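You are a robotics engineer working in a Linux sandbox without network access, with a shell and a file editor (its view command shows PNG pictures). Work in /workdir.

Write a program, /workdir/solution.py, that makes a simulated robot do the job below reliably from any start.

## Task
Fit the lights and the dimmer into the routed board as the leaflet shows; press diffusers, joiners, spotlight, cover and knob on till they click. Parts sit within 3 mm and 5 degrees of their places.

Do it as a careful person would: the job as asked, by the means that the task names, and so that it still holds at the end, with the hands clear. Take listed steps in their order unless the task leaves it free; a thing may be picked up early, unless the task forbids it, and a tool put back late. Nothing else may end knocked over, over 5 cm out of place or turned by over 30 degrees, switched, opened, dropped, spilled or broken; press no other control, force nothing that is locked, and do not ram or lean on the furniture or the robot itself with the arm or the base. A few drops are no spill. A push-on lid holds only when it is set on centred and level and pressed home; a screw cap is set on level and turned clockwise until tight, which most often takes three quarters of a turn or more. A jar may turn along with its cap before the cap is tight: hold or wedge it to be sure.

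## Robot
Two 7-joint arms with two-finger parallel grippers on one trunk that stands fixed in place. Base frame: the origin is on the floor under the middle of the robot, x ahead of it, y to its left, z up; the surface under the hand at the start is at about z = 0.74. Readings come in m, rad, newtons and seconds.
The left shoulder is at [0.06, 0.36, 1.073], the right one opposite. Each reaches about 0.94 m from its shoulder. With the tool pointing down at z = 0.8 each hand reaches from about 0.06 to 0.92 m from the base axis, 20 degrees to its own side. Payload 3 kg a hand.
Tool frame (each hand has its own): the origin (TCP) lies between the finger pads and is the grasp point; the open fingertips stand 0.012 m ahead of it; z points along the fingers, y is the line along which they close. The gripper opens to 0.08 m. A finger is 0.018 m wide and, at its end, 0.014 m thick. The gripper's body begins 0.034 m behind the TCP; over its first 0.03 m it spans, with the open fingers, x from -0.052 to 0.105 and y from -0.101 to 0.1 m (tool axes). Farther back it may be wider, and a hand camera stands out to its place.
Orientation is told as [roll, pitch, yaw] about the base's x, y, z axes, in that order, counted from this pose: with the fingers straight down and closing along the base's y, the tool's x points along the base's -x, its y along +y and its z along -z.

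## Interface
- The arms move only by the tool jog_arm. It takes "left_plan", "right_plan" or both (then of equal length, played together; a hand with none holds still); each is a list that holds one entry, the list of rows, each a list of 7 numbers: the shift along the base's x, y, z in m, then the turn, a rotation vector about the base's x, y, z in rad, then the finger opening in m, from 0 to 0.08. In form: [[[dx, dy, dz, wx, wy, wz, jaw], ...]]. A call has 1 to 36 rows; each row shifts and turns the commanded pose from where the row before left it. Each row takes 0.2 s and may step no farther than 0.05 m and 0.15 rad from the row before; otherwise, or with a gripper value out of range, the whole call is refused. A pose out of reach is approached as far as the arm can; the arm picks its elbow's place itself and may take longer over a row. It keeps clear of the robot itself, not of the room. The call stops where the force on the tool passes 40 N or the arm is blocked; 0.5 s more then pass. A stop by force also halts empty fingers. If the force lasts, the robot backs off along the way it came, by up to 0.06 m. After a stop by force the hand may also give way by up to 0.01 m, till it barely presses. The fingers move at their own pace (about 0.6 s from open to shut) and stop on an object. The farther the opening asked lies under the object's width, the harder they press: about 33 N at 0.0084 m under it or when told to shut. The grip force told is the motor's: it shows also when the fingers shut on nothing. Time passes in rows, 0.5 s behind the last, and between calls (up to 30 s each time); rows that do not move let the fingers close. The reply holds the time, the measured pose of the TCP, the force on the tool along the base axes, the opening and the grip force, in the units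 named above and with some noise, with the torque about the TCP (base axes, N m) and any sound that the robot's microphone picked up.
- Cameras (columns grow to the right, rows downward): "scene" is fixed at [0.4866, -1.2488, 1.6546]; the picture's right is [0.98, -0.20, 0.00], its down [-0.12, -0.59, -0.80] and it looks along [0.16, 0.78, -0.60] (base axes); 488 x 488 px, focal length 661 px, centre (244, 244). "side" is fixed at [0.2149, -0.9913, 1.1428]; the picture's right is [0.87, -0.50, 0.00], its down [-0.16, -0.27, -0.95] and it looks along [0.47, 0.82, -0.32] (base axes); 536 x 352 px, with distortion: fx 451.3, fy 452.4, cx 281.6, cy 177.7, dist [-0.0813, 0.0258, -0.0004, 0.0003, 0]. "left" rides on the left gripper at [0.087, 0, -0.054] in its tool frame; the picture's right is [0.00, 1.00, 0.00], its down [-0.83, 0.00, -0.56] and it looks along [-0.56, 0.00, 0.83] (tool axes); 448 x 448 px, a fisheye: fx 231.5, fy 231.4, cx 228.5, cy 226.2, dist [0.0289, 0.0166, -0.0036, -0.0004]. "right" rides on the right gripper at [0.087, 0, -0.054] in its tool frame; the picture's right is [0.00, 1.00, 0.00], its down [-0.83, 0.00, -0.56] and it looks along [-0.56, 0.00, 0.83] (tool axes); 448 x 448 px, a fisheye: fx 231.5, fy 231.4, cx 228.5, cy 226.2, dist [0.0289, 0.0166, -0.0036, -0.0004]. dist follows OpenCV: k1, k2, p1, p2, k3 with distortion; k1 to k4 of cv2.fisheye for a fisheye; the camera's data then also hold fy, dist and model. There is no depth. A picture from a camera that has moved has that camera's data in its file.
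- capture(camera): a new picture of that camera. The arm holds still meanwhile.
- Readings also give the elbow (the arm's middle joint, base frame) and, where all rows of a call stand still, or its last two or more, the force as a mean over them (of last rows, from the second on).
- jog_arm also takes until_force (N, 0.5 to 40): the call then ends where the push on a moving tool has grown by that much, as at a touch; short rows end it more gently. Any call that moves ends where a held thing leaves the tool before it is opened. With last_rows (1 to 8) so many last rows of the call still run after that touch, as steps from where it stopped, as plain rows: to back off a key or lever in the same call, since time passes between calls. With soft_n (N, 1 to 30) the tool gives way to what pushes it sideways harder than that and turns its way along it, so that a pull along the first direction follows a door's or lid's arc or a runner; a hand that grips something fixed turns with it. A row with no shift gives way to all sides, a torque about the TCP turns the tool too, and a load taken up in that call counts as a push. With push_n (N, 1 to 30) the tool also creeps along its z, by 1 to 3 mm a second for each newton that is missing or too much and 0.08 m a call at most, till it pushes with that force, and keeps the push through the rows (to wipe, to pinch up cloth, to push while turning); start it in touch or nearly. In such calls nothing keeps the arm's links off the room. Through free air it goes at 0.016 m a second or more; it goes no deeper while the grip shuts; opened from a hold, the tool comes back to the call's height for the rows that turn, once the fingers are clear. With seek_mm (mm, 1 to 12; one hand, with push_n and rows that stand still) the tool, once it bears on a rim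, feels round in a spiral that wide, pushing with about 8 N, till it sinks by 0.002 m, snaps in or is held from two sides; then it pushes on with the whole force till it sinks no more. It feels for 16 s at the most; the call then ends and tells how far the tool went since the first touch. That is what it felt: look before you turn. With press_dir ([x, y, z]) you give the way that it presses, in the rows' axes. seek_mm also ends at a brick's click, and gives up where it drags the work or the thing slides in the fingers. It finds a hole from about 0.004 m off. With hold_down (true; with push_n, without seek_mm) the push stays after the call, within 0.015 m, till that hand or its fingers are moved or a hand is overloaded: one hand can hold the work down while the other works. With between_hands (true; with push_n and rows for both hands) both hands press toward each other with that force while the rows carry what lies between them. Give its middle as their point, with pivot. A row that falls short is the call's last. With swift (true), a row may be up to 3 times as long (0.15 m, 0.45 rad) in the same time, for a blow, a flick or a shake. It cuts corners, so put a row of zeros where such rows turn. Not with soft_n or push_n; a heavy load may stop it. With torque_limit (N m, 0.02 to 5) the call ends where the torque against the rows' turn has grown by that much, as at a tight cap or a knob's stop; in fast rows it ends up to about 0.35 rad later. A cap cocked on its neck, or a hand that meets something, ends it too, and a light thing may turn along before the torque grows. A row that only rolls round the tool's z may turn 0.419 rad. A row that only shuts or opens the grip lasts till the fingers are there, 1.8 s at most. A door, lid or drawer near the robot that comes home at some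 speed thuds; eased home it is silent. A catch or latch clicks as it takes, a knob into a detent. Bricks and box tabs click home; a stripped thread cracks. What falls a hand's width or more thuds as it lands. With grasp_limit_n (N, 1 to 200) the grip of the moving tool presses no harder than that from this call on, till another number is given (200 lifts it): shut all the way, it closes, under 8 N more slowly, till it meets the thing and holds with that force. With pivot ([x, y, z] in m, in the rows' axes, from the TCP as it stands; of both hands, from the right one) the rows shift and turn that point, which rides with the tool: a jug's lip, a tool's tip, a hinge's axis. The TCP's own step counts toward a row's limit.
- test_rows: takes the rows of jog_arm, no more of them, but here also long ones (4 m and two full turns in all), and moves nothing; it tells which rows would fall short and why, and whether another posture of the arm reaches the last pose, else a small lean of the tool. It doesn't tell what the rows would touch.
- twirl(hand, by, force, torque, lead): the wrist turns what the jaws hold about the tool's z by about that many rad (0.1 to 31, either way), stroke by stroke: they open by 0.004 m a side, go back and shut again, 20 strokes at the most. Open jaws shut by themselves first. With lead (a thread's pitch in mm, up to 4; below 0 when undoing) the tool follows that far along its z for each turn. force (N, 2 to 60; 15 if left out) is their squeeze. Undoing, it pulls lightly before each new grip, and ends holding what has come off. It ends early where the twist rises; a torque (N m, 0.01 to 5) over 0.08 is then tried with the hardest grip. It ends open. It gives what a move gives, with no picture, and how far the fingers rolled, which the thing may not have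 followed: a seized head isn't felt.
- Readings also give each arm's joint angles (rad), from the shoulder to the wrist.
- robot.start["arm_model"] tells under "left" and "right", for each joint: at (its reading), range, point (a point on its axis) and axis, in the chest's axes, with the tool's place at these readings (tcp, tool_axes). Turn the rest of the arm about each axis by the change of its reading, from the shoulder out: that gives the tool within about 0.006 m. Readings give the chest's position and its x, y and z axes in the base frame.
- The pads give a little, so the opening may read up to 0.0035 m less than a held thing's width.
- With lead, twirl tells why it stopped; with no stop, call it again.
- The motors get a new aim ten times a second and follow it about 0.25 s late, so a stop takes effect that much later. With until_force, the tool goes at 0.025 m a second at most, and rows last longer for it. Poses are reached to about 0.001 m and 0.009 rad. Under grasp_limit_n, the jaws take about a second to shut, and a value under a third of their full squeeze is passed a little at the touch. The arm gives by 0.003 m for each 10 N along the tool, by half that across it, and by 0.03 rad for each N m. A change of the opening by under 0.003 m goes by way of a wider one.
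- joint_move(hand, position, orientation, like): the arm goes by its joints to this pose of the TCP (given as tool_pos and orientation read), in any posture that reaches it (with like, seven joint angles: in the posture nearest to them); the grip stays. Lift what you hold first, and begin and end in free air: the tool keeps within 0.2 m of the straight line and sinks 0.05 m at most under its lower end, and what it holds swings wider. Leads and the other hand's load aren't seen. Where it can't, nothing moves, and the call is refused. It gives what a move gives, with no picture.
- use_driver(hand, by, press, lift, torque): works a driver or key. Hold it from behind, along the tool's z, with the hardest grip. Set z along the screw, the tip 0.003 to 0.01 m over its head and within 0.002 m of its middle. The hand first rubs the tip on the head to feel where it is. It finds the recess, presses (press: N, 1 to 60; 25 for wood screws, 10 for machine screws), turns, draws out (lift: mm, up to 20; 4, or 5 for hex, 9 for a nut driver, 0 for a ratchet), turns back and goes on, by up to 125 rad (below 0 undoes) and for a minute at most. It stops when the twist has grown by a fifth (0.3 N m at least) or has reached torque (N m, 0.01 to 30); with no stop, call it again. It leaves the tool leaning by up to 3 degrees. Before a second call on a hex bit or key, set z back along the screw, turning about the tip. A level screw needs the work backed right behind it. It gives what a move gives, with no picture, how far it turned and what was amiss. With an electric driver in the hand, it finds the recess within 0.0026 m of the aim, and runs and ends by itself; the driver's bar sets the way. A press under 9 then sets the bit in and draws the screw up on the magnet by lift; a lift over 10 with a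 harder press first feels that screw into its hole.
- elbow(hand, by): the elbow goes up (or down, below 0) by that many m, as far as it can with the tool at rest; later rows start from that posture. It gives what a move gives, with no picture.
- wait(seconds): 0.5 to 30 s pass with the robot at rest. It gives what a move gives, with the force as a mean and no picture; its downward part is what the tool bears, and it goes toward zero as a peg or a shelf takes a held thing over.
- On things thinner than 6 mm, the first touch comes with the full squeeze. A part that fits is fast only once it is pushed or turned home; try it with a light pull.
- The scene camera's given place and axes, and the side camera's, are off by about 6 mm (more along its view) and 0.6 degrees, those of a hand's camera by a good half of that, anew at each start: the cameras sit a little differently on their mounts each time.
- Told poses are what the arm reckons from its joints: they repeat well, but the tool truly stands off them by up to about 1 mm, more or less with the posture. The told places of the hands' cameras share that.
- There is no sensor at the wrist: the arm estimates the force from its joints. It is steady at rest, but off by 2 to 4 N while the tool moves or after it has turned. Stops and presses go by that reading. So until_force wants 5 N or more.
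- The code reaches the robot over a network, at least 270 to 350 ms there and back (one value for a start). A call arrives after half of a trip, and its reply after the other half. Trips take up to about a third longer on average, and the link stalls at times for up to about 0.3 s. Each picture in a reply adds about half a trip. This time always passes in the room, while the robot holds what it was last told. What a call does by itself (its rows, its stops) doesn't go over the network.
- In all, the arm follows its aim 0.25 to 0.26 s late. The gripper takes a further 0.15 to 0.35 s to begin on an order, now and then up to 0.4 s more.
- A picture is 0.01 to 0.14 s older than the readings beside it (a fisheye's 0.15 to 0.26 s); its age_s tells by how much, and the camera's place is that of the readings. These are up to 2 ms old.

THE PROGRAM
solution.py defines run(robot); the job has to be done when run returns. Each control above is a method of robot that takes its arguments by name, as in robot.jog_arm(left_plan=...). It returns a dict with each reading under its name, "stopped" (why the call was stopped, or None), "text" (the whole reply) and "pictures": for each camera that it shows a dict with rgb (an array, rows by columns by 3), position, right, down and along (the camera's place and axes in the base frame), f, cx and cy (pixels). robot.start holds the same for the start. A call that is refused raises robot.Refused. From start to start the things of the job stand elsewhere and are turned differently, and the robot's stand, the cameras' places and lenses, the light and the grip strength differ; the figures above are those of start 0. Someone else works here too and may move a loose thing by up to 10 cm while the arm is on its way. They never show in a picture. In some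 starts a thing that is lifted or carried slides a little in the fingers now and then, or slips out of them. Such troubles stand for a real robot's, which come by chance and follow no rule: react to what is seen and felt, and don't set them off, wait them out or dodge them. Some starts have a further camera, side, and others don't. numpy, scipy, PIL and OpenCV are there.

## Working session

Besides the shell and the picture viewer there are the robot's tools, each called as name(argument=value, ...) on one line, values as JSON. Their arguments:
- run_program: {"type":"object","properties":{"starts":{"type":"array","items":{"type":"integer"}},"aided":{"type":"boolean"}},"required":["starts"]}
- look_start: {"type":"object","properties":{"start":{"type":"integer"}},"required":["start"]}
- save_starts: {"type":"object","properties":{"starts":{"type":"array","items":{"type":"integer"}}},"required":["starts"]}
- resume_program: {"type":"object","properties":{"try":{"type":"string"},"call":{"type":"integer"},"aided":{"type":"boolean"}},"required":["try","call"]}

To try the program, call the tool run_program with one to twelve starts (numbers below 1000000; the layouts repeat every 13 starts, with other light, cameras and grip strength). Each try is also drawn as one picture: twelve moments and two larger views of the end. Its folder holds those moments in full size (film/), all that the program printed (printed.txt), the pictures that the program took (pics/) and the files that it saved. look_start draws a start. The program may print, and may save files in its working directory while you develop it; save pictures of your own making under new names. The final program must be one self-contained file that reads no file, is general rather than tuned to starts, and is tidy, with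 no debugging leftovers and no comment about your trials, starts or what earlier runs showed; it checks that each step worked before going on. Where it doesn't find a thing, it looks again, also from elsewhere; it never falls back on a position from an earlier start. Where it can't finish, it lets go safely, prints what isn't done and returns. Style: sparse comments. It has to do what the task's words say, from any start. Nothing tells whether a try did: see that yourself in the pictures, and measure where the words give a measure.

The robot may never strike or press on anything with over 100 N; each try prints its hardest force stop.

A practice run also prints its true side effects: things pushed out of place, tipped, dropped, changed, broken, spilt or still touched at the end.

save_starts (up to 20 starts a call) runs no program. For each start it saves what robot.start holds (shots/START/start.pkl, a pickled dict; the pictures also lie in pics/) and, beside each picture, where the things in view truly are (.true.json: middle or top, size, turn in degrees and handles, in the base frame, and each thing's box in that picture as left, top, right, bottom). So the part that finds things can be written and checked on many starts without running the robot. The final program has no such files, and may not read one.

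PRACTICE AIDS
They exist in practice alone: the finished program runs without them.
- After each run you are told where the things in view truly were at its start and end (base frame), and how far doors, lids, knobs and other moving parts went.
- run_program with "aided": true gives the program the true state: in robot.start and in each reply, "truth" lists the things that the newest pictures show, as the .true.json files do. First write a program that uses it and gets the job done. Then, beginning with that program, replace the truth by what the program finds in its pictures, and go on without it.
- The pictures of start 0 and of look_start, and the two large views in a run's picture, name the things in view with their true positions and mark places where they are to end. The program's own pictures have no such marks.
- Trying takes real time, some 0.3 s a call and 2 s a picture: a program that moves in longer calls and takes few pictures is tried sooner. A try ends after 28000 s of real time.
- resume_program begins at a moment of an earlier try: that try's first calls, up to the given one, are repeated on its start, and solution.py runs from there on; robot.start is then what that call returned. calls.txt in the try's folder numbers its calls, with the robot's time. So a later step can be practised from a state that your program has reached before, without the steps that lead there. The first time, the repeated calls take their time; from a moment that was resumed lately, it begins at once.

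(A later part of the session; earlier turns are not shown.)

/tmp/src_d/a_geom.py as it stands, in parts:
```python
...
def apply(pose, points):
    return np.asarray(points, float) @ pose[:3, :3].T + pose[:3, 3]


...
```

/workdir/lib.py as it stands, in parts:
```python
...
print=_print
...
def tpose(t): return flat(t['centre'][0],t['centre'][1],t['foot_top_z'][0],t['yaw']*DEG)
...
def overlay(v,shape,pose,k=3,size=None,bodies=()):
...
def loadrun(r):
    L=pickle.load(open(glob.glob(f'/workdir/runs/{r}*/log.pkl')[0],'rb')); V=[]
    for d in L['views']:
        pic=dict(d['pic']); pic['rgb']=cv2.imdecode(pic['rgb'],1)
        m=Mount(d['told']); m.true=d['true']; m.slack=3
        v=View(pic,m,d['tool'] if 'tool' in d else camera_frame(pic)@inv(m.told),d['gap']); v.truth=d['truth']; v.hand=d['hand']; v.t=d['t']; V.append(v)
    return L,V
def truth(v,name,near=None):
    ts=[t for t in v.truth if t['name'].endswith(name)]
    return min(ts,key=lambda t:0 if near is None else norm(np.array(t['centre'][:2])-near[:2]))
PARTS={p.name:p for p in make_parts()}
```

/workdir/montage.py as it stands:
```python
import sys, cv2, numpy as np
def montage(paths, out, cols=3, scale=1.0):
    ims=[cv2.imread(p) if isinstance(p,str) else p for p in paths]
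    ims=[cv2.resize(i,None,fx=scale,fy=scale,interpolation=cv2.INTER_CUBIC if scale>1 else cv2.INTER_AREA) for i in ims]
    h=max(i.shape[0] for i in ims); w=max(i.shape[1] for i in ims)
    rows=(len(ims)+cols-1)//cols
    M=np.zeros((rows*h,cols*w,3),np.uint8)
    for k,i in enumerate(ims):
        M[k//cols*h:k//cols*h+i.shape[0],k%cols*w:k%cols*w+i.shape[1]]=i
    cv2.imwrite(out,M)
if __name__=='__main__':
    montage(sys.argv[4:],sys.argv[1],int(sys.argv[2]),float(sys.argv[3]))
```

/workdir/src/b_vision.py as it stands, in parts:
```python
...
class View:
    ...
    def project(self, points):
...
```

```bash
cd /workdir && cut -c1-230 runs/022_start57/log.txt | head -150
```

```text
long light bar 0.78; long diffuser 0.8; medium light bar 0.73; medium diffuser 0.88; short light bar 0.8; short diffuser 0.88; spotlight 0.85; dimmer cover 0.7; dimmer module 0.74; joiner 0.81; joiner 0.72; joiner 0.68; dimmer kno
  95.8   v14 gripped short light bar q 0.70 seen 0.60 at [0.7153, 0.3748, 0.7399] yaw 65.4 truth d [ 0.3  0.7 -0.1] tilt 0/0
 147.9   v16 lying short light bar sup 0.78 ev 292 at [0.7, 0.359, 0.748] levels [0.74] truth d [-0.7 -0.  -0.3] tilt 0/0
 147.9 == stand up short diffuser L c2.0 lean 0 (0.650 0.264 h-163)>- strain 0.00 0.00
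 157.4   v25 gripped short diffuser q 0.70 seen 0.47 at [0.651, 0.265, 0.74] yaw 17.3 truth d [-0.1  1.   0.3] tilt 0/0
 211.4   v27 lying short diffuser sup 0.54 ev 129 at [0.759, 0.317, 0.748] levels [0.74] truth d [-0.1  1.   0.1] tilt 48/56
 211.4 == stand up medium light bar L c2.1 lean 10 (0.822 0.166 h-175)>- strain 0.15 0.00
 223.7    [left] stopped in row 9 (left hand): the force on the tool changed by as much as was asked; the c ["stopped in row 9 (left hand): the force on the tool changed by as much as was asked; the commanded pose now lies on the 
 268.5   v37 lying medium light bar sup 0.77 ev 348 at [0.822, 0.165, 0.748] levels [0.74] truth d [-0.7  0.5 -0.4] tilt 0/0
 268.5 no grip medium diffuser
 268.5 == stand up long light bar L c2.3 lean 20 (0.877 0.338 h160)>- strain 0.30 0.00
 273.9   v45 confirm short light bar q 0.00 seen 0.00 at [0.7003, 0.359, 0.7397] yaw 10.5 truth d [-0.7 -0.  -0.3] tilt 0/0
 273.9   v45 confirm short diffuser q 0.58 seen 0.35 at [0.7587, 0.3238, 0.7445] yaw -3.2 truth d [-0.7  2.   0.1] tilt 48/56
 273.9   v45 confirm long light bar q 0.03 seen 0.93 at [0.8751, 0.3351, 0.7398] yaw 160.3 truth d [-34.9  43.1  -0.2] tilt 0/0
 318.6   v47 lying long light bar sup 0.74 ev 458 at [0.91, 0.292, 0.748] levels [0.74] truth d [-0.3 -0.2 -0.4] tilt 0/0
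 318.6 == stand up long diffuser L c2.0 lean 0 (0.769 0.206 h-179)>- strain 0.00 0.00
 327.0   v55 confirm medium light bar q 0.23 seen 0.32 at [0.8232, 0.1654, 0.7396] yaw 4.9 truth d [ 0.2  0.4 -0.4] tilt 0/0
 327.0   v55 confirm short diffuser q 0.56 seen 0.93 at [0.7575, 0.3245, 0.7445] yaw -3.8 truth d [-2.   2.7  0.2] tilt 48/56
 331.8   v56 gripped long diffuser q 0.71 seen 0.62 at [0.7689, 0.2066, 0.74] yaw 1.6 truth d [-0.1  0.6  0.3] tilt 0/0
 382.1   v58 lying long diffuser sup 0.76 ev 530 at [0.743, 0.276, 0.749] levels [0.74] truth d [-0.4  0.3  0.3] tilt 180/180
 382.1 == stand up short light bar L c2.0 lean 0 (0.700 0.359 h-170)>- strain 0.00 0.00
 387.0   v66 confirm short light bar q 0.34 seen 1.00 at [0.7009, 0.3591, 0.7396] yaw 10.4 truth d [-0.1  0.1 -0.4] tilt 0/0
 392.1   v67 gripped short light bar q 0.69 seen 0.58 at [0.7009, 0.3603, 0.7399] yaw 10.3 truth d [-0.1  1.3 -0.1] tilt 0/0
 408.2    [left]  ['heard: thud'] [0.706, 0.369, 0.889] F [-3.3 -2.9  1.3]
fell short left [ -0.9   0.4 324.3  -0.1   0.1  -0.2] [-0.438, 1.723, 0.047, 1.131, -0.101, 0.12, -3.232]
fell short left [  1.1  -2.  324.1  -0.1   0.   -0.3] [-0.393, 1.724, 0.021, 1.124, 0.045, 0.12, -3.328]
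fell short left [ -1.2  -0.2 323.7   0.1   0.1  -0.3] [-0.393, 1.723, 0.016, 1.131, 0.049, 0.115, -3.328]
fell short left [  1.   -1.2 327.9  -0.2  -0.3  -0.3] [-0.532, 1.724, 0.119, 1.122, -0.452, 0.138, -3.004]
fell short left [ -0.4  -1.1 334.6  -0.1  -0.1  -0.1] [-0.426, 1.723, 0.021, 1.073, -0.206, 0.173, -2.85]
fell short left [ -0.4  -0.3 334.2  -0.1  -0.1  -0. ] [-0.389, 1.724, -0.009, 1.075, -0.07, 0.169, -2.937]
fell short left [ -1.   -0.5 334.1   0.1   0.2  -0.1] [-0.387, 1.723, -0.012, 1.077, -0.086, 0.173, -2.922]
fell short left [ -0.4  -0.1 334.4  -0.1  -0.1  -0.3] [-0.405, 1.724, 0.003, 1.073, -0.119, 0.171, -2.913]
fell short left [ -0.9   0.8 324.4  -0.1  -0.1   0.4] [-0.396, 1.723, 0.019, 1.129, 0.051, 0.117, -3.323]
fell short left [  1.1  -2.  324.8  -0.2  -0.1  -0. ] [-0.396, 1.723, 0.023, 1.127, 0.042, 0.119, -3.321]
fell short left [ -0.8  -0.5 323.9   0.   -0.   -0. ] [-0.393, 1.723, 0.017, 1.131, 0.047, 0.117, -3.323]
fell short left [ -2.6  -1.8 322.8  -0.3   0.1  -0.2] [-0.445, 1.724, 0.054, 1.133, -0.134, 0.119, -3.206]
fell short left [ -0.9  -0.1 315.2   0.1  -0.1  -0.1] [-0.361, 1.721, 0.014, 1.183, 0.026, 0.063, -3.271]
 677.5    [left]  ['the left forearm leant on something, up to 6 N'] [0.617, 0.563, 0.461] F [-1.6 -0.9 -1.4]
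 678.9    [left] stopped in row 2 (left hand): the force on the tool passed its limit at 40 N (the readings ['the left forearm leant on something, up to 36 N', 'stopped in row 2 (left hand): the force on the tool passed its limit 
fell short left [ 114.6  116.9 -525.2   14.5    2.2 -164.4] [-0.375, 1.454, 0.016, 1.52, -0.009, -0.009, -3.246]
 680.2    [left]  ['the left forearm leant on something, up to 6 N'] [0.614, 0.567, 0.474] F [-1.3 -1.2 -1.1]
 681.6    [left] stopped (left hand): the arm was blocked; the commanded pose is now the measured one ['the left forearm leant on something, up to 23 N', 'stopped (left hand): the arm was blocked; the commanded pose is now the mea
 683.2    [left] stopped (left hand): the arm was blocked; the commanded pose is now the measured one ['the left forearm leant on something, up to 26 N', 'stopped (left hand): the arm was blocked; the commanded pose is now the mea
 684.4    [left] stopped in row 2 (left hand): the arm was blocked; the commanded pose is now the measured  ['the left forearm leant on something, up to 13 N', 'stopped in row 2 (left hand): the arm was blocked; the commanded pose
fell short left [ -8.4   9.  396.4  -0.2   0.7   4.3] [-0.374, 1.422, 0.007, 1.555, 0.016, 0.002, -3.194]
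 687.9    [left] stopped in row 3 (left hand): the arm was blocked; the commanded pose is now the measured  ['the left forearm leant on something, up to 44 N', 'stopped in row 3 (left hand): the arm was blocked; the commanded pose
fell short left [-10.1  13.7 414.6  -0.1   0.6   4.4] [-0.382, 1.365, 0.005, 1.616, 0.005, -0.003, -3.189]
 689.2    [left]  ['the left forearm leant on something, up to 15 N'] [0.607, 0.576, 0.5] F [-2.6 -0.4 -0.5]
 690.5    [left] stopped in row 2 (left hand): the arm was blocked; the commanded pose is now the measured  ['the left forearm leant on something, up to 18 N', 'stopped in row 2 (left hand): the arm was blocked; the commanded pose
fell short left [ -2.2   0.5 -56.3   0.   -0.   -0.1] [-0.387, 1.351, 0.009, 1.639, -0.002, -0.01, -3.19]
 693.2    [left] stopped in row 3 (left hand): the arm was blocked; the commanded pose is now the measured  ['the left forearm leant on something, up to 39 N', 'stopped in row 3 (left hand): the arm was blocked; the commanded pose
fell short left [ 104.6  127.3 -473.5   13.     2.  -160.3] [-0.394, 1.283, 0.01, 1.707, -0.014, -0.01, -3.185]
 696.1    [left] stopped (left hand): the arm was blocked; the commanded pose is now the measured one ['the left forearm leant on something, up to 17 N', 'stopped (left hand): the arm was blocked; the commanded pose is now the mea
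 697.5    [left] stopped (left hand): the arm was blocked (forearm on something outside); the commanded pos ['the left forearm leant on something, up to 16 N', 'stopped (left hand): the arm was blocked (forearm on something outsid
 705.7    [left]  ['the left forearm leant on something, up to 6 N'] [0.619, 0.563, 0.62] F [-2.2 -0.7  0. ]
 707.9    [left] stopped in row 3 (left hand): the arm was blocked; the commanded pose is now the measured  ['the left forearm leant on something, up to 32 N', 'stopped in row 3 (left hand): the arm was blocked; the commanded pose
fell short left [ -1.5   8.7 506.4  -0.    0.1   0.1] [-0.407, 1.101, 0.028, 1.848, -0.077, 0.021, -3.199]
 709.2   v69 lying short light bar sup 0.00 ev 0 at [0.679, 0.601, 0.748] levels [0.74] truth d [ -2.4  -1.6 740. ] tilt 0/0
 709.2 == stand up short diffuser L c2.2 lean 0 (0.737 0.317 h176)>- strain 0.00 0.00
 717.3   v77 confirm short diffuser q 0.46 seen 0.87 at [0.7601, 0.3229, 0.7445] yaw -3.8 truth d [0.6 1.  0.1] tilt 48/56
 722.1   v78 gripped short diffuser q 0.46 seen 0.36 at [0.7605, 0.3226, 0.7442] yaw -3.7 truth d [-0.  -1.3 -1.2] tilt 52/56
 768.0   v80 lying short diffuser sup 0.52 ev 115 at [0.725, 0.319, 0.747] levels [0.74] truth d [-0.2 -0.7 -0.7] tilt 48/0
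 768.0 == stand up medium light bar L c2.1 lean 10 (0.822 0.165 h-175)>- strain 0.16 0.00
 776.4   v88 confirm long diffuser q 0.56 seen 0.35 at [0.7428, 0.2775, 0.7565] yaw 3.2 truth d [-0.2  2.5  0.2] tilt 180/180
 780.2    [left] stopped in row 10 (left hand): the force on the tool changed by as much as was asked; the  ["stopped in row 10 (left hand): the force on the tool changed by as much as was asked; the commanded pose now lies on the
 825.3   v90 lying medium light bar sup 0.76 ev 344 at [0.822, 0.166, 0.748] levels [0.74] truth d [-0.6  0.6 -0.4] tilt 0/0
 825.3 no grip medium diffuser
 825.3 == stand up long light bar L c2.7 lean 20 (0.867 0.307 h160)>- strain 0.06 0.00
 830.4   v98 confirm long diffuser q 0.54 seen 0.44 at [0.7422, 0.2748, 0.7562] yaw 3.4 truth d [-0.8 -0.2 -0.1] tilt 180/180
 830.4   v98 confirm short diffuser q 0.00 seen 0.00 at [0.7248, 0.3193, 0.74] yaw -169.4 truth d [-0.2 -0.7 -0.7] tilt 48/0
 835.4   v99 gripped long light bar q 0.78 seen 0.83 at [0.9104, 0.2917, 0.7397] yaw 160.1 truth d [ 0.5 -0.3 -0.3] tilt 0/0
 887.8   v101 lying long light bar sup 0.62 ev 218 at [0.693, 0.188, 0.749] levels [0.74] truth d [-0.5 -0.  -0.2] tilt 90/90
 887.8 == stand up long diffuser L c2.0 lean 0 (0.743 0.277 h3)>- strain 0.00 0.00
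 896.8   v109 confirm medium diffuser q 0.00 seen 0.00 at [0.9031, 0.2218, 0.7397] yaw 91.0 truth d [-0.9  0.8 -0. ] tilt 0/0
 896.8   v109 confirm short diffuser q 0.41 seen 0.67 at [0.723, 0.3184, 0.74] yaw -170.1 truth d [-2.  -1.6 -0.7] tilt 48/0
 901.8   v110 gripped long diffuser q 0.82 seen 0.79 at [0.7424, 0.2751, 0.7566] yaw 3.4 truth d [-0.6  0.1  0.3] tilt 180/180
 949.9   v112 lying long diffuser sup 0.49 ev 160 at [0.702, 0.378, 0.75] levels [0.74] truth d [-1.5 -1.3  0.6] tilt 135/56
 949.9 == stand up short light bar L c2.0 lean 0 (0.679 0.601 h-111)>- strain 0.00 0.00
 955.7   v120 confirm short light bar q 0.11 seen 1.00 at [0.6742, 0.6016, 0.74] yaw 66.8 truth d [ -6.8  -1.4 740. ] tilt 0/0
fell short left [ -0.    0.3 326.3  -0.1  -0.2  -0.1] [-0.48, 1.723, 0.077, 1.124, -0.258, 0.126, -3.126]
fell short left [  0.1   1.2 325.8  -0.   -0.3  -0.1] [-0.447, 1.723, 0.052, 1.126, -0.131, 0.117, -3.213]
fell short left [ -0.3  -1.2 324.9  -0.1  -0.1  -0. ] [-0.394, 1.723, 0.019, 1.126, 0.054, 0.122, -3.332]
fell short left [  0.4   0.6 326.2  -0.4   0.1  -0.2] [-0.452, 1.723, 0.058, 1.121, -0.141, 0.133, -3.208]
fell short left [ -0.2   0.1 335.2  -0.1  -0.1   0.3] [-0.386, 1.724, -0.014, 1.072, -0.061, 0.173, -2.937]
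fell short left [ -0.5  -1.3 334.8  -0.    0.1  -0.2] [-0.459, 1.726, 0.051, 1.063, -0.319, 0.188, -2.786]
fell short left [ -1.1  -0.2 334.7  -0.1  -0.1   0.2] [-0.389, 1.724, -0.01, 1.072, -0.068, 0.171, -2.936]
fell short left [ -0.7  -1.2 334.6   0.1   0.1   0.4] [-0.426, 1.724, 0.019, 1.068, -0.216, 0.182, -2.833]
fell short left [ -0.6  -0.8 325.1  -0.1  -0.1  -0.1] [-0.433, 1.723, 0.044, 1.127, -0.091, 0.12, -3.236]
fell short left [  0.2   1.  326.6  -0.1  -0.1  -0.3] [-0.48, 1.724, 0.077, 1.121, -0.248, 0.129, -3.14]
fell short left [ -0.3   0.  326.   -0.1  -0.1  -0.2] [-0.45, 1.721, 0.056, 1.127, -0.147, 0.122, -3.203]
fell short left [ -0.1   0.5 325.9   0.2  -0.3  -0.1] [-0.459, 1.723, 0.059, 1.126, -0.195, 0.119, -3.163]
1225.0    [left] stopped in row 4 (left hand): the arm was blocked; the commanded pose is now the measured  ['the left forearm leant on something, up to 54 N', 'stopped in row 4 (left hand): the arm was blocked; the commanded pose
fell short left [ -1.    0.2 436.3  -0.6   0.6  -0.2] [-0.421, 1.307, 0.035, 1.658, -0.188, 0.017, -3.107]
fell short left [  1.6  -1.5 316.4  -0.3  -0.2  -0.1] [-0.361, 1.723, 0.019, 1.171, 0.051, 0.072, -3.297]
1254.6    [left] stopped in row 4 (left hand): the force on the tool passed its limit at 40 N (the readings ['the left forearm leant on something, up to 9 N', 'stopped in row 4 (left hand): the force on the tool passed its limit a
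fell short left [ -0.5  -0.2 371.8  -0.   -0.4  -0. ] [-0.37, 1.513, 0.021, 1.445, 0.028, 0.002, -3.279]
1257.2    [left] stopped in row 2 (left hand): the arm was blocked; the commanded pose is now the measured  ['the left forearm leant on something, up to 21 N', 'stopped in row 2 (left hand): the arm was blocked; the commanded pose
fell short left [ -1.4   0.4 -55.8   0.    0.    0. ] [-0.374, 1.497, 0.023, 1.466, 0.024, -0.003, -3.278]
1259.9    [left] stopped in row 2 (left hand): the arm was blocked; the commanded pose is now the measured  ['the left forearm leant on something, up to 33 N', 'stopped in row 2 (left hand): the arm was blocked; the commanded pose
fell short left [ 113.9  116.3 -530.4   14.9    1.8 -164.4] [-0.38, 1.47, 0.024, 1.506, 0.017, -0.014, -3.278]
1262.7    [left] stopped (left hand): the arm was blocked; the commanded pose is now the measured one ['the left forearm leant on something, up to 13 N', 'stopped (left hand): the arm was blocked; the commanded pose is now the mea
1264.2    [left] stopped (left hand): the arm was blocked; the commanded pose is now the measured one ['the left forearm leant on something, up to 20 N', 'stopped (left hand): the arm was blocked; the commanded pose is now the mea
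1265.4    [left] stopped in row 2 (left hand): the arm was blocked; the commanded pose is now the measured  ['the left forearm leant on something, up to 24 N', 'stopped in row 2 (left hand): the arm was blocked; the commanded pose
fell short left [-10.    6.  394.6  -0.5   0.1   2.8] [-0.386, 1.428, 0.021, 1.557, 0.028, -0.012, -3.241]
1266.8   v122 lying short light bar sup 0.00 ev 0 at [0.68, 0.603, 0.748] levels [0.74] truth d [ -1.4  -0.1 740. ] tilt 0/0
1266.8 == stand up short diffuser L c2.0 lean 0 (0.723 0.318 h10)>- strain 0.00 0.00
1268.8    [left] stopped in row 2 (left hand): the arm was blocked; the commanded pose is now the measured  ['the left forearm leant on something, up to 20 N', 'stopped in row 2 (left hand): the arm was blocked; the commanded pose
fell short left [-115.7  252.1 -309.2    2.    -9.5    8. ] [-0.386, 1.415, 0.019, 1.573, 0.024, -0.014, -3.238]
1271.4    [left] stopped in row 2 (left hand): the arm was blocked; the commanded pose is now the measured  ['the left forearm leant on something, up to 23 N', 'stopped in row 2 (left hand): the arm was blocked; the commanded pose
fell short left [ -1.1   1.2 -54.5   0.    0.    0. ] [-0.389, 1.398, 0.019, 1.593, 0.021, -0.017, -3.238]
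1274.1    [left] stopped in row 2 (left hand): the arm was blocked; the commanded pose is now the measured  ['the left forearm leant on something, up to 23 N', 'stopped in row 2 (left hand): the arm was blocked; the commanded pose
fell short left [ 104.5  122.6 -506.5   13.7    1.9 -161.4] [-0.389, 1.382, 0.017, 1.613, 0.017, -0.023, -3.231]
1276.9    [left] stopped (left hand): the arm was blocked; the commanded pose is now the measured one ['the left forearm leant on something, up to 16 N', 'stopped (left hand): the arm was blocked; the commanded pose is now the mea
1278.4    [left] stopped (left hand): the arm was blocked; the commanded pose is now the measured one ['the left forearm leant on something, up to 28 N', 'stopped (left hand): the arm was blocked; the commanded pose is now the mea
1279.6    [left] stopped in row 2 (left hand): the arm was blocked; the commanded pose is now the measured  ['the left forearm leant on something, up to 20 N', 'stopped in row 2 (left hand): the arm was blocked; the commanded pose
fell short left [-125.1  260.  -291.7    2.6   -7.9   12.4] [-0.372, 1.351, -0.005, 1.646, 0.047, 0.0, -3.17]
1280.9    [left]  ['the left forearm leant on something, up to 4 N'] [0.598, 0.578, 0.501] F [-4.3 -2.9  1.5]
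1280.9 == stand up medium light bar L c2.1 lean 10 (0.823 0.164 h-175)>- strain 0.17 0.00
1282.2    [left] stopped in row 2 (left hand): the arm was blocked; the commanded pose is now the measured  ['the left forearm leant on something, up to 39 N', 'stopped in row 2 (left hand): the arm was blocked; the commanded pose
fell short left [-226.3  414.2 -287.7   25.4    6.2 -160.3] [-0.377, 1.332, -0.003, 1.67, 0.042, -0.003, -3.17]
1283.7    [left]  ['the left forearm leant on something, up to 4 N'] [0.596, 0.579, 0.507] F [-5.2 -1.6  1.3]
1285.2    [left] stopped in row 3 (left hand): the force on the tool passed its limit at 40 N (the readings ['the left forearm leant on something, up to 20 N', 'stopped in row 3 (left hand): the force on the tool passed its limit 
fell short left [  0.7   0.  -19.7  -0.2  -0.5   0.1] [-0.382, 1.21, 0.0, 1.787, 0.024, -0.007, -3.156]
1307.6   v131 gripped medium light bar q 0.69 seen 0.50 at [0.8228, 0.166, 0.7396] yaw 5.1 truth d [-0.1  1.  -0.4] tilt 0/0
1356.7   v133 lying medium light bar sup 0.79 ev 365 at [0.647, 0.259, 0.748] levels [0.74] truth d [-0.7 -0.  -0.1] tilt 0/0
1356.7 no grip medium diffuser
not fitted: long light bar, medium light bar, short light bar, long diffuser, medium diffuser, short diffuser, joiner, joiner, joiner, spotlight, dimmer module, dimmer cover, dimmer knob
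```

```bash
cd /workdir && cut -c1-230 runs/022_start59/log.txt | grep -v "gripped\|confirm" | head -100; echo; cut -c1-200 runs/022_start58/log.txt | grep -v "gripped\|confirm" | tail -30
```

```text
long light bar 0.74; long diffuser 0.86; medium light bar 0.84; medium diffuser 0.94; short light bar 0.78; short diffuser 0.76; spotlight 0.92; dimmer cover 0.57; dimmer module 0.78; joiner 0.82; joiner 0.78; joiner 0.65; dimmer 
 139.9   v16 lying short light bar sup 0.59 ev 161 at [0.658, 0.244, 0.748] levels [0.74] truth d [-0.2 -0.8  0.1] tilt 0/0
 139.9 == stand up short diffuser L c2.0 lean 0 (0.782 0.336 h-169)>- strain 0.00 0.00
 204.7   v27 lying short diffuser sup 0.54 ev 126 at [0.687, 0.352, 0.747] levels [0.74] truth d [ 0.6  0.7 -0.9] tilt 90/0
 204.7 == stand up medium light bar L c2.8 lean 30 (0.878 0.275 h34)>- strain 0.29 0.00
 260.8   v38 lying medium light bar sup 0.64 ev 216 at [0.708, 0.334, 0.748] levels [0.74, 0.756, 0.754] truth d [-0.   0.9  0.5] tilt 0/0
 260.8 == stand up medium diffuser L c2.0 lean 0 (0.792 0.260 h-174)>- strain 0.00 0.00
 327.8   v49 lying medium diffuser sup 0.48 ev 104 at [0.853, 0.353, 0.748] levels [0.74] truth d [0.2 1.6 0.4] tilt 48/0
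 327.8 == stand up long light bar L c2.0 lean 0 (0.722 0.190 h-3)>- strain 0.00 0.00
 384.6   v60 lying long light bar sup 0.64 ev 355 at [0.864, 0.256, 0.748] levels [0.74] truth d [1.  0.4 0.5] tilt 0/0
 384.6 == stand up long diffuser R c2.0 lean 0 (0.620 0.014 h-90)>- strain 0.00 0.00
fell short right [-26.4 -11.5  -0.5  -0.1  -0.1  -3.5] [0.463, 1.515, 0.752, 0.457, -0.813, 0.946, -3.074]
fell short right [-18.2 -23.5   2.   -0.1   0.5  -4.3] [0.487, 1.464, 0.532, 0.485, -0.564, 0.918, -3.112]
fell short right [-21.  -18.7   1.2  -0.2   0.   -1.3] [0.49, 1.459, 0.52, 0.497, -0.541, 0.906, -3.164]
fell short right [-19.9 -20.5   1.7  -0.4   0.2  -3.5] [0.546, 1.433, 0.314, 0.501, -0.325, 0.892, -3.164]
 489.3   v71 lying long diffuser sup 0.85 ev 555 at [0.737, 0.211, 0.749] levels [0.74] truth d [-0.1 -0.4  0.3] tilt 180/180
 489.3 == stand up short light bar L c2.0 lean 0 (0.658 0.244 h151)>- strain 0.00 0.00
 553.5   v82 lying short light bar sup 0.50 ev 61 at [0.689, 0.233, 0.75] levels [0.74] truth d [-0.1  0.3  0.7] tilt 90/90
 553.5 == stand up short diffuser L c2.5 lean 10 (0.663 0.360 h-1)>- strain 0.00 0.00
 608.5   v93 lying short diffuser sup 0.57 ev 136 at [0.739, 0.266, 0.746] levels [0.74] truth d [ 0.6  0.3 -1.1] tilt 180/0
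 608.5 == stand up medium light bar L c2.0 lean 0 (0.707 0.334 h18)>- strain 0.00 0.00
 668.5   v104 lying medium light bar sup 0.49 ev 92 at [0.703, 0.352, 0.75] levels [0.74] truth d [-0.1  0.5  1.1] tilt 90/90
 668.5 == stand up medium diffuser L c2.1 lean 15 (0.853 0.353 h8)>- strain 0.00 0.00
 728.6   v115 lying medium diffuser sup 0.52 ev 154 at [0.847, 0.351, 0.751] levels [0.74] truth d [0.2 0.6 1.6] tilt 90/90
 728.6 == stand up long light bar L c2.2 lean 20 (0.863 0.256 h143)>- strain 0.22 0.00
 790.0   v126 lying long light bar sup 0.59 ev 174 at [0.703, 0.16, 0.75] levels [0.74] truth d [0.5 1.1 1. ] tilt 90/90
 790.0 == stand up long diffuser L c2.1 lean 10 (0.737 0.211 h-171)>- strain 0.00 0.00
fell short left [-17.9   4.7  -0.7   0.1  -0.1  -0.1] [0.41, 1.541, 0.956, 0.511, -1.028, 0.965, -3.086]
fell short left [-11.1  12.1   2.4   0.3   0.1   1.9] [0.485, 1.45, 0.555, 0.527, -0.593, 0.901, -3.121]
fell short left [-10.5  12.    2.7   0.2   0.2   1.9] [0.503, 1.473, 0.55, 0.475, -0.579, 0.918, -3.136]
fell short left [-9.4 13.6  2.6  0.2  0.4  1.8] [0.567, 1.45, 0.3, 0.468, -0.293, 0.904, -3.197]
 886.9   v137 lying long diffuser sup 0.64 ev 345 at [0.721, -0.258, 0.75] levels [0.74, 0.762] truth d [0.9 0.1 0.6] tilt 180/180
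 886.9 == stand up short light bar L c2.0 lean 0 (0.691 0.235 h-168)>- strain 0.00 0.00
 957.1   v148 lying short light bar sup 0.56 ev 144 at [0.82, 0.304, 0.748] levels [0.74] truth d [ 0.2 -0.1 -0.1] tilt 0/0
 957.1 == stand up short diffuser L c2.1 lean 0 (0.736 0.266 h150)>- strain 0.00 0.00
 976.2    [left]  ['heard: thud'] [0.697, 0.257, 0.892] F [-1.2  0.6 -2.7]
1015.7   v159 lying short diffuser sup 0.50 ev 127 at [0.699, 0.248, 0.75] levels [0.74] truth d [-0.1 -0.3  0.9] tilt 180/180
1015.7 == stand up medium light bar L c2.0 lean 0 (0.704 0.350 h139)>- strain 0.00 0.00
1075.7   v170 lying medium light bar sup 0.58 ev 182 at [0.702, 0.338, 0.748] levels [0.74] truth d [ 0.9 -0.3 -0. ] tilt 0/0
1075.7 == stand up medium diffuser L c2.2 lean 20 (0.849 0.352 h133)>- strain 0.00 0.00
1133.6   v181 lying medium diffuser sup 0.51 ev 97 at [0.924, 0.239, 0.748] levels [0.74] truth d [ 0.7  2.  -0.9] tilt 135/0
not fitted: long light bar, medium light bar, short light bar, long diffuser, medium diffuser, short diffuser, joiner, joiner, joiner, spotlight, dimmer module, dimmer cover, dimmer knob

long light bar 0.83; long diffuser 0.78; medium light bar 0.81; medium diffuser 0.93; short light bar 0.83; short diffuser 0.69; spotlight 0.84; dimmer cover 0.71; dimmer module 0.78; joiner 0.85; joi
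 144.2   v16 lying short light bar sup 0.60 ev 173 at [0.737, 0.29, 0.747] levels [0.74] truth d [-0.4 -0.9 -0.7] tilt 0/0
 144.2 == stand up short diffuser L c2.3 lean 30 (0.861 0.175 h16)>- strain 0.10 0.00
 214.9   v27 lying short diffuser sup 0.64 ev 219 at [0.896, 0.163, 0.749] levels [0.74, 0.756] truth d [-0.6  0.6  0.1] tilt 180/180
 214.9 == stand up medium light bar L c2.0 lean 0 (0.673 0.329 h-173)>- strain 0.00 0.00
 281.0   v38 lying medium light bar sup 0.46 ev 98 at [0.765, 0.143, 0.747] levels [0.74, 0.764] truth d [-0.3 -0.3 -0.6] tilt 180/0
 281.0 == stand up medium diffuser L c2.0 lean 0 (0.788 0.344 h139)>- strain 0.00 0.00
 340.2   v49 lying medium diffuser sup 0.55 ev 187 at [0.808, 0.367, 0.749] levels [0.74] truth d [ 0.1 -0.1 -0.3] tilt 180/180
 340.2 no grip long light bar
 340.2 == stand up long diffuser L c2.0 lean 0 (0.735 0.225 h-180)>- strain 0.00 0.00
 408.7   v60 lying long diffuser sup 0.67 ev 317 at [0.711, 0.281, 0.748] levels [0.74, 0.755] truth d [ 0.5 -0.3 -0.3] tilt 24/22
 408.7 == stand up short light bar L c2.5 lean 10 (0.760 0.288 h171)>- strain 0.00 0.00
 480.3   v71 lying short light bar sup 0.60 ev 171 at [0.712, 0.217, 0.747] levels [0.74] truth d [-0.7 -0.1 -0.7] tilt 0/0
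 480.3 == stand up short diffuser L c8.7 lean 30 (0.896 0.163 h-25)>- strain 0.75 0.00
 497.3 gone short diffuser
 497.3 == stand up medium light bar L c2.5 lean 10 (0.805 0.153 h-165)>- strain 0.00 0.00
 528.3 gone medium light bar
 528.3 == stand up medium diffuser L c2.0 lean 0 (0.808 0.367 h155)>- strain 0.00 0.00
 558.0 gone medium diffuser
 558.0 no grip long light bar
 558.0 == stand up long diffuser L c4.1 lean 15 (0.707 0.278 h141)>- strain 0.00 0.00
 583.5 gone long diffuser
 583.5 == stand up short light bar L c2.0 lean 0 (0.712 0.218 h114)>- strain 0.00 0.00
 609.9 gone short light bar
not fitted: long light bar, medium light bar, short light bar, long diffuser, medium diffuser, short diffuser, joiner, joiner, joiner, spotlight, dimmer module, dimmer cover, dimmer knob
```

View /workdir/runs/022_start58/film.png

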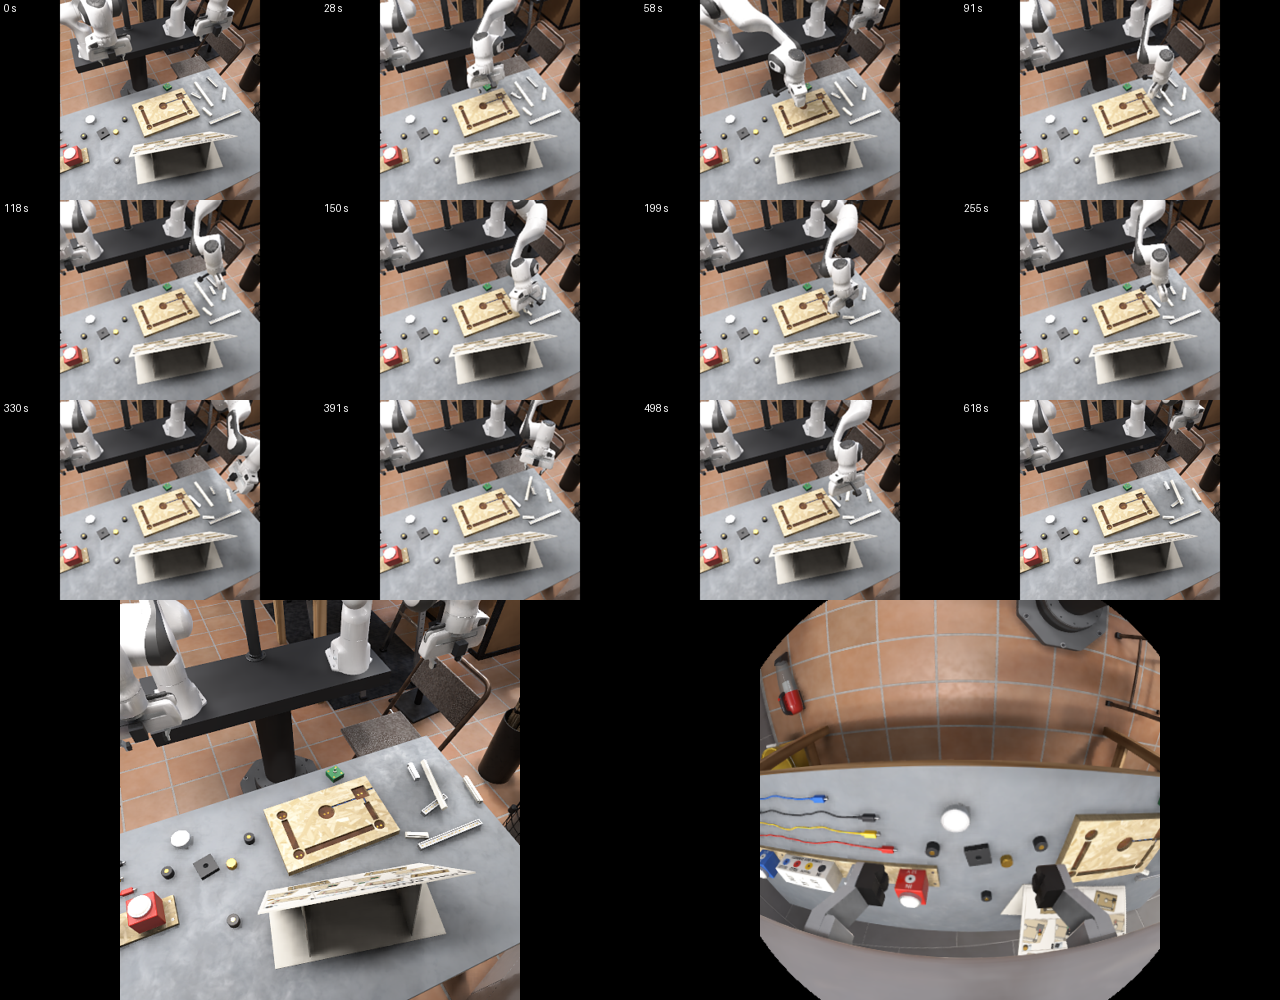

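```bash
cd /workdir && grep -n "stopped in row 9\|stopped in row 10" runs/022_start57/log.txt | cut -c1-100,300-700; sed -n '/480.3/,$p' runs/022_start58/log.txt | cut -c1-220
```

```text
8: 223.7    [left] stopped in row 9 (left hand): the force on the tool changed by as much as was ask[-1.  -1.8 -0.2]
65: 780.2    [left] stopped in row 10 (left hand): the force on the tool changed by as much as was a [ 0.  -0.3  0.4]
 480.3   v71 lying short light bar sup 0.60 ev 171 at [0.712, 0.217, 0.747] levels [0.74] truth d [-0.7 -0.1 -0.7] tilt 0/0
 480.3 == stand up short diffuser L c8.7 lean 30 (0.896 0.163 h-25)>- strain 0.75 0.00
 487.0   v79 confirm medium light bar q 0.22 seen 0.08 at [0.7639, 0.1432, 0.7394] yaw -165.0 truth d [-1.1  0.2 -0.6] tilt 180/0
 497.3 gone short diffuser
 497.3 == stand up medium light bar L c2.5 lean 10 (0.805 0.153 h-165)>- strain 0.00 0.00
 505.2   v81 confirm medium light bar q 0.14 seen 1.00 at [0.765, 0.1435, 0.7392] yaw -165.4 
 510.1   v82 gripped medium light bar q 0.46 seen 0.73 at [0.7647, 0.1433, 0.7391] yaw -165.1 
 528.3 gone medium light bar
 528.3 == stand up medium diffuser L c2.0 lean 0 (0.808 0.367 h155)>- strain 0.00 0.00
 534.3   v84 confirm long diffuser q 0.13 seen 0.66 at [0.7089, 0.2799, 0.741] yaw -38.7 
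 538.9   v85 gripped medium diffuser q 0.81 seen 0.76 at [0.8092, 0.3683, 0.756] yaw 155.5 
 558.0 gone medium diffuser
 558.0 no grip long light bar
 558.0 == stand up long diffuser L c4.1 lean 15 (0.707 0.278 h141)>- strain 0.00 0.00
 563.7   v87 confirm short light bar q 0.24 seen 0.35 at [0.7129, 0.2163, 0.7393] yaw -65.6 
 563.7   v87 confirm long diffuser q 0.54 seen 1.00 at [0.7126, 0.2843, 0.7413] yaw -38.5 
 568.4   v88 gripped long diffuser q 0.64 seen 0.58 at [0.7142, 0.2876, 0.7391] yaw -39.2 
 583.5 gone long diffuser
 583.5 == stand up short light bar L c2.0 lean 0 (0.712 0.218 h114)>- strain 0.00 0.00
 594.5   v91 gripped short light bar q 0.74 seen 0.59 at [0.7135, 0.2165, 0.7394] yaw -66.0 
 609.9 gone short light bar
not fitted: long light bar, medium light bar, short light bar, long diffuser, medium diffuser, short diffuser, joiner, joiner, joiner, spotlight, dimmer module, dimmer cover, dimmer knob
```

```bash
cd /workdir && grep -n "stopped in row 9\|stopped in row 10" runs/022_start57/log.txt | sed 's/.*\] \[0/[0/' ; grep -n "223\.\|780\." runs/022_start57/calls.txt | cut -c1-400; cat > /tmp/a.py <<'E'
from lib import *
L,V=loadrun('022_start57')
v=V[35]; p=PARTS['medium light bar']; t=truth(v,'medium light bar'); print(t, v.t, v.tool)
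print([ (x['name'],x['centre'],x['yaw']) for x in v.truth if 'board' in x['name'] or 'long diff' in x['name']])
cv2.imwrite('/workdir/v/a.png',overlay(v,p.shape,tpose(t),2))
E
python /tmp/a.py
```

```text
[0.822, 0.166, 0.755] F [-1.  -1.8 -0.2]
[0.823, 0.166, 0.756] F [ 0.  -0.3  0.4]
84:84 223.7 s jog_arm
278:278 780.2 s jog_arm
423:423 1223.3 s jog_arm
{'name': 'medium light bar', 'centre': [0.823, 0.165, 0.748], 'size': [0.102, 0.018, 0.016], 'yaw': 5.0, 'tilt': 0, 'foot_top_z': [0.74, 0.756]} 220.0 [[-0.98 -0.08  0.18  0.82]
 [-0.08  1.    0.02  0.17]
 [-0.18  0.   -0.98  0.8 ]
 [ 0.    0.    0.    1.  ]]
[('routed board', [0.776, -0.038, 0.752], -90.0), ('long diffuser', [0.769, 0.206, 0.748], 2.0)]
```

View /workdir/v/a.png

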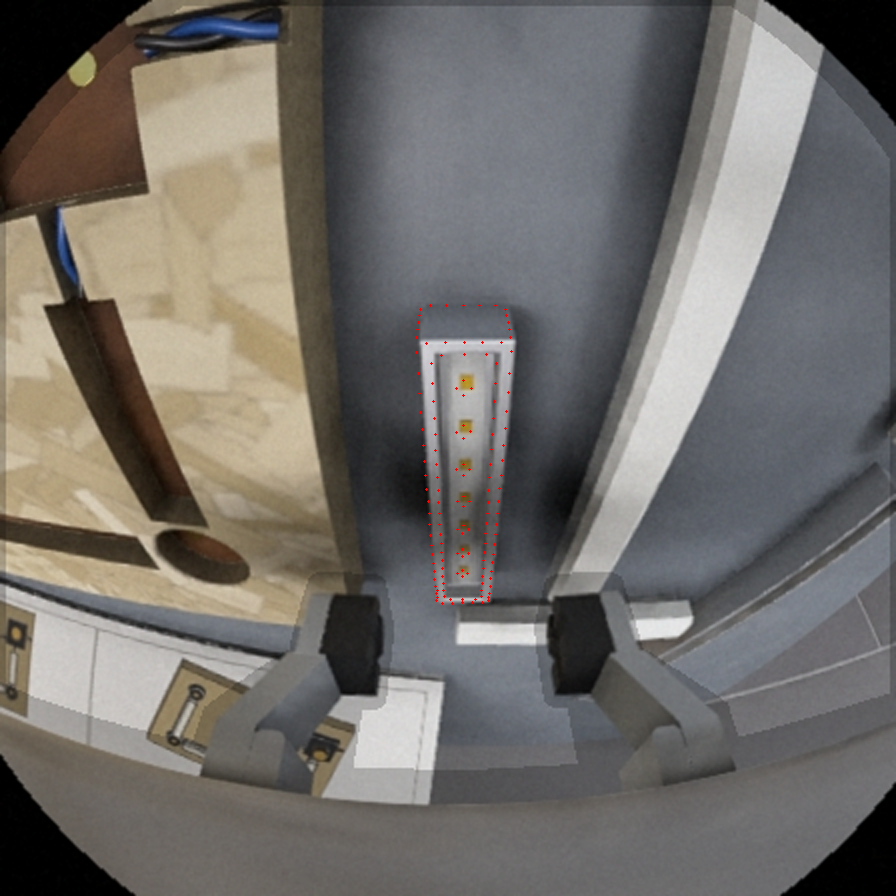

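```bash
cd /workdir && cat t12.py; cat montage.py; for s in 56 57 58 59; do grep " lying " runs/022_start$s/log.txt | cut -c1-170 | sed "s/^/$s/"; done
```

```text
from lib import *
import sys
def cases(runs):
    for r in runs:
        L,V=loadrun(r)
        for d in L['lost']:
            if not isinstance(d,dict): continue
            vs=[V[i] for i in d['views']]; p=PARTS[d['name']]
            ts=[t for v in vs for t in v.truth or [] if t['name'].endswith(d['name'])]
            t=min(ts,key=lambda t:norm(np.array(t['centre'][:2])-d['place'][:2,3]),default=None)
            real=t is not None and norm(np.array(t['centre'][:2])-d['place'][:2,3])<0.03
            yield r,d,vs,p,(t if real else None),V
if __name__=='__main__':
  for r,d,vs,p,t,V in cases(sys.argv[1:]):
    sh=p.shape; out=[]
    pts=apply(d['pose'],sh.middle+0.6*(sh.skin-sh.middle))
    cols=[]
    for v in vs:
        grey=table_colour(v.rgb+4,v.open*1.0)
        c,w=from_above(v,pts[None]); cols.append(np.log(c/grey)[w>0])
    cols=np.vstack(cols); hue=cols-cols.mean(1,keepdims=True)
    if t:
      for rest in sh.rests():
        s2=Shape.__new__(Shape); s2.__dict__=dict(sh.__dict__); s2.rests=lambda:[rest]
        fs=[lying(s2,d['place'],vs,[l],d['bodies']) for l in d['levels']]; f=max(fs,key=lambda f:f.evidence)
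        out.append('%d: %.0f %.2f'%(tilt_of(rest)/DEG,f.evidence,f.support))
    print(d['views'][0],d['name'],t and t['tilt'],'|',' | '.join(out),' ptp',np.percentile(np.ptp(hue,axis=1),[25,50,75]),np.median(cols,0))
import sys, cv2, numpy as np
def montage(paths, out, cols=3, scale=1.0):
    ims=[cv2.imread(p) if isinstance(p,str) else p for p in paths]
    ims=[cv2.resize(i,None,fx=scale,fy=scale,interpolation=cv2.INTER_CUBIC if scale>1 else cv2.INTER_AREA) for i in ims]
    h=max(i.shape[0] for i in ims); w=max(i.shape[1] for i in ims)
    rows=(len(ims)+cols-1)//cols
    M=np.zeros((rows*h,cols*w,3),np.uint8)
    for k,i in enumerate(ims):
        M[k//cols*h:k//cols*h+i.shape[0],k%cols*w:k%cols*w+i.shape[1]]=i
    cv2.imwrite(out,M)
if __name__=='__main__':
    montage(sys.argv[4:],sys.argv[1],int(sys.argv[2]),float(sys.argv[3]))
56 138.3   v16 lying short light bar sup 0.79 ev 301 at [0.747, 0.288, 0.748] levels [0.74] truth d [ 0.3 -0.1  0. ] tilt 0/0
56 197.6   v27 lying medium light bar sup 0.61 ev 130 at [0.852, 0.364, 0.749] levels [0.74] truth d [0.1 0.1 0.1] tilt 90/90
56 251.8   v38 lying medium diffuser sup 0.75 ev 305 at [0.661, 0.413, 0.747] levels [0.74] truth d [ 0.3  0.5 -0.1] tilt 0/0
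56 319.6   v49 lying long light bar sup 0.75 ev 484 at [0.711, 0.092, 0.748] levels [0.74] truth d [-0.4  0.6 -0.2] tilt 0/0
56 388.4   v60 lying long diffuser sup 0.72 ev 493 at [0.704, 0.213, 0.75] levels [0.74] truth d [0.3 0.1 0.5] tilt 180/180
56 457.3   v71 lying short light bar sup 0.66 ev 128 at [0.764, 0.347, 0.749] levels [0.74] truth d [-0.2  0.3  0.1] tilt 90/90
56 533.4   v82 lying medium light bar sup 0.74 ev 277 at [0.892, 0.283, 0.748] levels [0.74, 0.757, 0.755] truth d [ 0.1  0.1 -0.4] tilt 0/0
56 604.4   v93 lying medium diffuser sup 0.66 ev 210 at [0.73, 0.324, 0.749] levels [0.74, 0.758] truth d [-0.3  0.2  0.6] tilt 48/48
56 667.9   v104 lying long light bar sup 0.62 ev 203 at [0.705, 0.119, 0.749] levels [0.74] truth d [0.  0.3 0.1] tilt 90/90
56 722.7   v115 lying long diffuser sup 0.74 ev 492 at [0.701, 0.202, 0.75] levels [0.74] truth d [-0.5  0.3  0.6] tilt 180/180
56 782.8   v126 lying short light bar sup 0.58 ev 145 at [0.845, 0.317, 0.748] levels [0.74] truth d [-0.2  0.6  0.1] tilt 180/0
56 843.4   v137 lying medium diffuser sup 0.76 ev 299 at [0.696, 0.321, 0.747] levels [0.74] truth d [-0.5  0.3 -0.2] tilt 0/0
57 147.9   v16 lying short light bar sup 0.78 ev 292 at [0.7, 0.359, 0.748] levels [0.74] truth d [-0.7 -0.  -0.3] tilt 0/0
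57 211.4   v27 lying short diffuser sup 0.54 ev 129 at [0.759, 0.317, 0.748] levels [0.74] truth d [-0.1  1.   0.1] tilt 48/56
57 268.5   v37 lying medium light bar sup 0.77 ev 348 at [0.822, 0.165, 0.748] levels [0.74] truth d [-0.7  0.5 -0.4] tilt 0/0
57 318.6   v47 lying long light bar sup 0.74 ev 458 at [0.91, 0.292, 0.748] levels [0.74] truth d [-0.3 -0.2 -0.4] tilt 0/0
57 382.1   v58 lying long diffuser sup 0.76 ev 530 at [0.743, 0.276, 0.749] levels [0.74] truth d [-0.4  0.3  0.3] tilt 180/180
57 709.2   v69 lying short light bar sup 0.00 ev 0 at [0.679, 0.601, 0.748] levels [0.74] truth d [ -2.4  -1.6 740. ] tilt 0/0
57 768.0   v80 lying short diffuser sup 0.52 ev 115 at [0.725, 0.319, 0.747] levels [0.74] truth d [-0.2 -0.7 -0.7] tilt 48/0
57 825.3   v90 lying medium light bar sup 0.76 ev 344 at [0.822, 0.166, 0.748] levels [0.74] truth d [-0.6  0.6 -0.4] tilt 0/0
57 887.8   v101 lying long light bar sup 0.62 ev 218 at [0.693, 0.188, 0.749] levels [0.74] truth d [-0.5 -0.  -0.2] tilt 90/90
57 949.9   v112 lying long diffuser sup 0.49 ev 160 at [0.702, 0.378, 0.75] levels [0.74] truth d [-1.5 -1.3  0.6] tilt 135/56
571266.8   v122 lying short light bar sup 0.00 ev 0 at [0.68, 0.603, 0.748] levels [0.74] truth d [ -1.4  -0.1 740. ] tilt 0/0
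571356.7   v133 lying medium light bar sup 0.79 ev 365 at [0.647, 0.259, 0.748] levels [0.74] truth d [-0.7 -0.  -0.1] tilt 0/0
58 144.2   v16 lying short light bar sup 0.60 ev 173 at [0.737, 0.29, 0.747] levels [0.74] truth d [-0.4 -0.9 -0.7] tilt 0/0
58 214.9   v27 lying short diffuser sup 0.64 ev 219 at [0.896, 0.163, 0.749] levels [0.74, 0.756] truth d [-0.6  0.6  0.1] tilt 180/180
58 281.0   v38 lying medium light bar sup 0.46 ev 98 at [0.765, 0.143, 0.747] levels [0.74, 0.764] truth d [-0.3 -0.3 -0.6] tilt 180/0
58 340.2   v49 lying medium diffuser sup 0.55 ev 187 at [0.808, 0.367, 0.749] levels [0.74] truth d [ 0.1 -0.1 -0.3] tilt 180/180
58 408.7   v60 lying long diffuser sup 0.67 ev 317 at [0.711, 0.281, 0.748] levels [0.74, 0.755] truth d [ 0.5 -0.3 -0.3] tilt 24/22
58 480.3   v71 lying short light bar sup 0.60 ev 171 at [0.712, 0.217, 0.747] levels [0.74] truth d [-0.7 -0.1 -0.7] tilt 0/0
59 139.9   v16 lying short light bar sup 0.59 ev 161 at [0.658, 0.244, 0.748] levels [0.74] truth d [-0.2 -0.8  0.1] tilt 0/0
59 204.7   v27 lying short diffuser sup 0.54 ev 126 at [0.687, 0.352, 0.747] levels [0.74] truth d [ 0.6  0.7 -0.9] tilt 90/0
59 260.8   v38 lying medium light bar sup 0.64 ev 216 at [0.708, 0.334, 0.748] levels [0.74, 0.756, 0.754] truth d [-0.   0.9  0.5] tilt 0/0
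59 327.8   v49 lying medium diffuser sup 0.48 ev 104 at [0.853, 0.353, 0.748] levels [0.74] truth d [0.2 1.6 0.4] tilt 48/0
59 384.6   v60 lying long light bar sup 0.64 ev 355 at [0.864, 0.256, 0.748] levels [0.74] truth d [1.  0.4 0.5] tilt 0/0
59 489.3   v71 lying long diffuser sup 0.85 ev 555 at [0.737, 0.211, 0.749] levels [0.74] truth d [-0.1 -0.4  0.3] tilt 180/180
59 553.5   v82 lying short light bar sup 0.50 ev 61 at [0.689, 0.233, 0.75] levels [0.74] truth d [-0.1  0.3  0.7] tilt 90/90
59 608.5   v93 lying short diffuser sup 0.57 ev 136 at [0.739, 0.266, 0.746] levels [0.74] truth d [ 0.6  0.3 -1.1] tilt 180/0
59 668.5   v104 lying medium light bar sup 0.49 ev 92 at [0.703, 0.352, 0.75] levels [0.74] truth d [-0.1  0.5  1.1] tilt 90/90
59 728.6   v115 lying medium diffuser sup 0.52 ev 154 at [0.847, 0.351, 0.751] levels [0.74] truth d [0.2 0.6 1.6] tilt 90/90
59 790.0   v126 lying long light bar sup 0.59 ev 174 at [0.703, 0.16, 0.75] levels [0.74] truth d [0.5 1.1 1. ] tilt 90/90
59 886.9   v137 lying long diffuser sup 0.64 ev 345 at [0.721, -0.258, 0.75] levels [0.74, 0.762] truth d [0.9 0.1 0.6] tilt 180/180
59 957.1   v148 lying short light bar sup 0.56 ev 144 at [0.82, 0.304, 0.748] levels [0.74] truth d [ 0.2 -0.1 -0.1] tilt 0/0
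591015.7   v159 lying short diffuser sup 0.50 ev 127 at [0.699, 0.248, 0.75] levels [0.74] truth d [-0.1 -0.3  0.9] tilt 180/180
591075.7   v170 lying medium light bar sup 0.58 ev 182 at [0.702, 0.338, 0.748] levels [0.74] truth d [ 0.9 -0.3 -0. ] tilt 0/0
591133.6   v181 lying medium diffuser sup 0.51 ev 97 at [0.924, 0.239, 0.748] levels [0.74] truth d [ 0.7  2.  -0.9] tilt 135/0
```

```bash
cd /workdir && cat > /tmp/b.py <<'E'
from lib import *
import sys
ims=[]
for r,i in [a.split(':') for a in sys.argv[1:]]:
    L,V=loadrun('022_start'+r); d=[d for d in L['lost'] if d['views'][0]==int(i)][0]; p=PARTS[d['name']]
    for k in (0,1,3,5,7):
        v=V[d['views'][k]]
        c=(v.project(apply(d['pose'],p.shape.middle))+.5)*3
        if k in (3,7): c=(v.project(apply(d['place'],[p.shape.length*.4*(1 if k==3 else -1),0,0]))+.5)*3
        im=cv2.resize(v.rgb[:,:,::-1].astype(np.uint8),None,fx=3,fy=3,interpolation=cv2.INTER_CUBIC)
        ims.append(cv2.getRectSubPix(im,(330,260),(float(c[0]),float(c[1]))))
montage(ims,'/workdir/v/a.png',5)
E
python /tmp/b.py 56:126 58:38 57:80 57:112 59:27 && cp v/a.png v/b.png && python /tmp/b.py 59:49 59:93 59:181 56:93 59:115
```

```text
(no output)
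```

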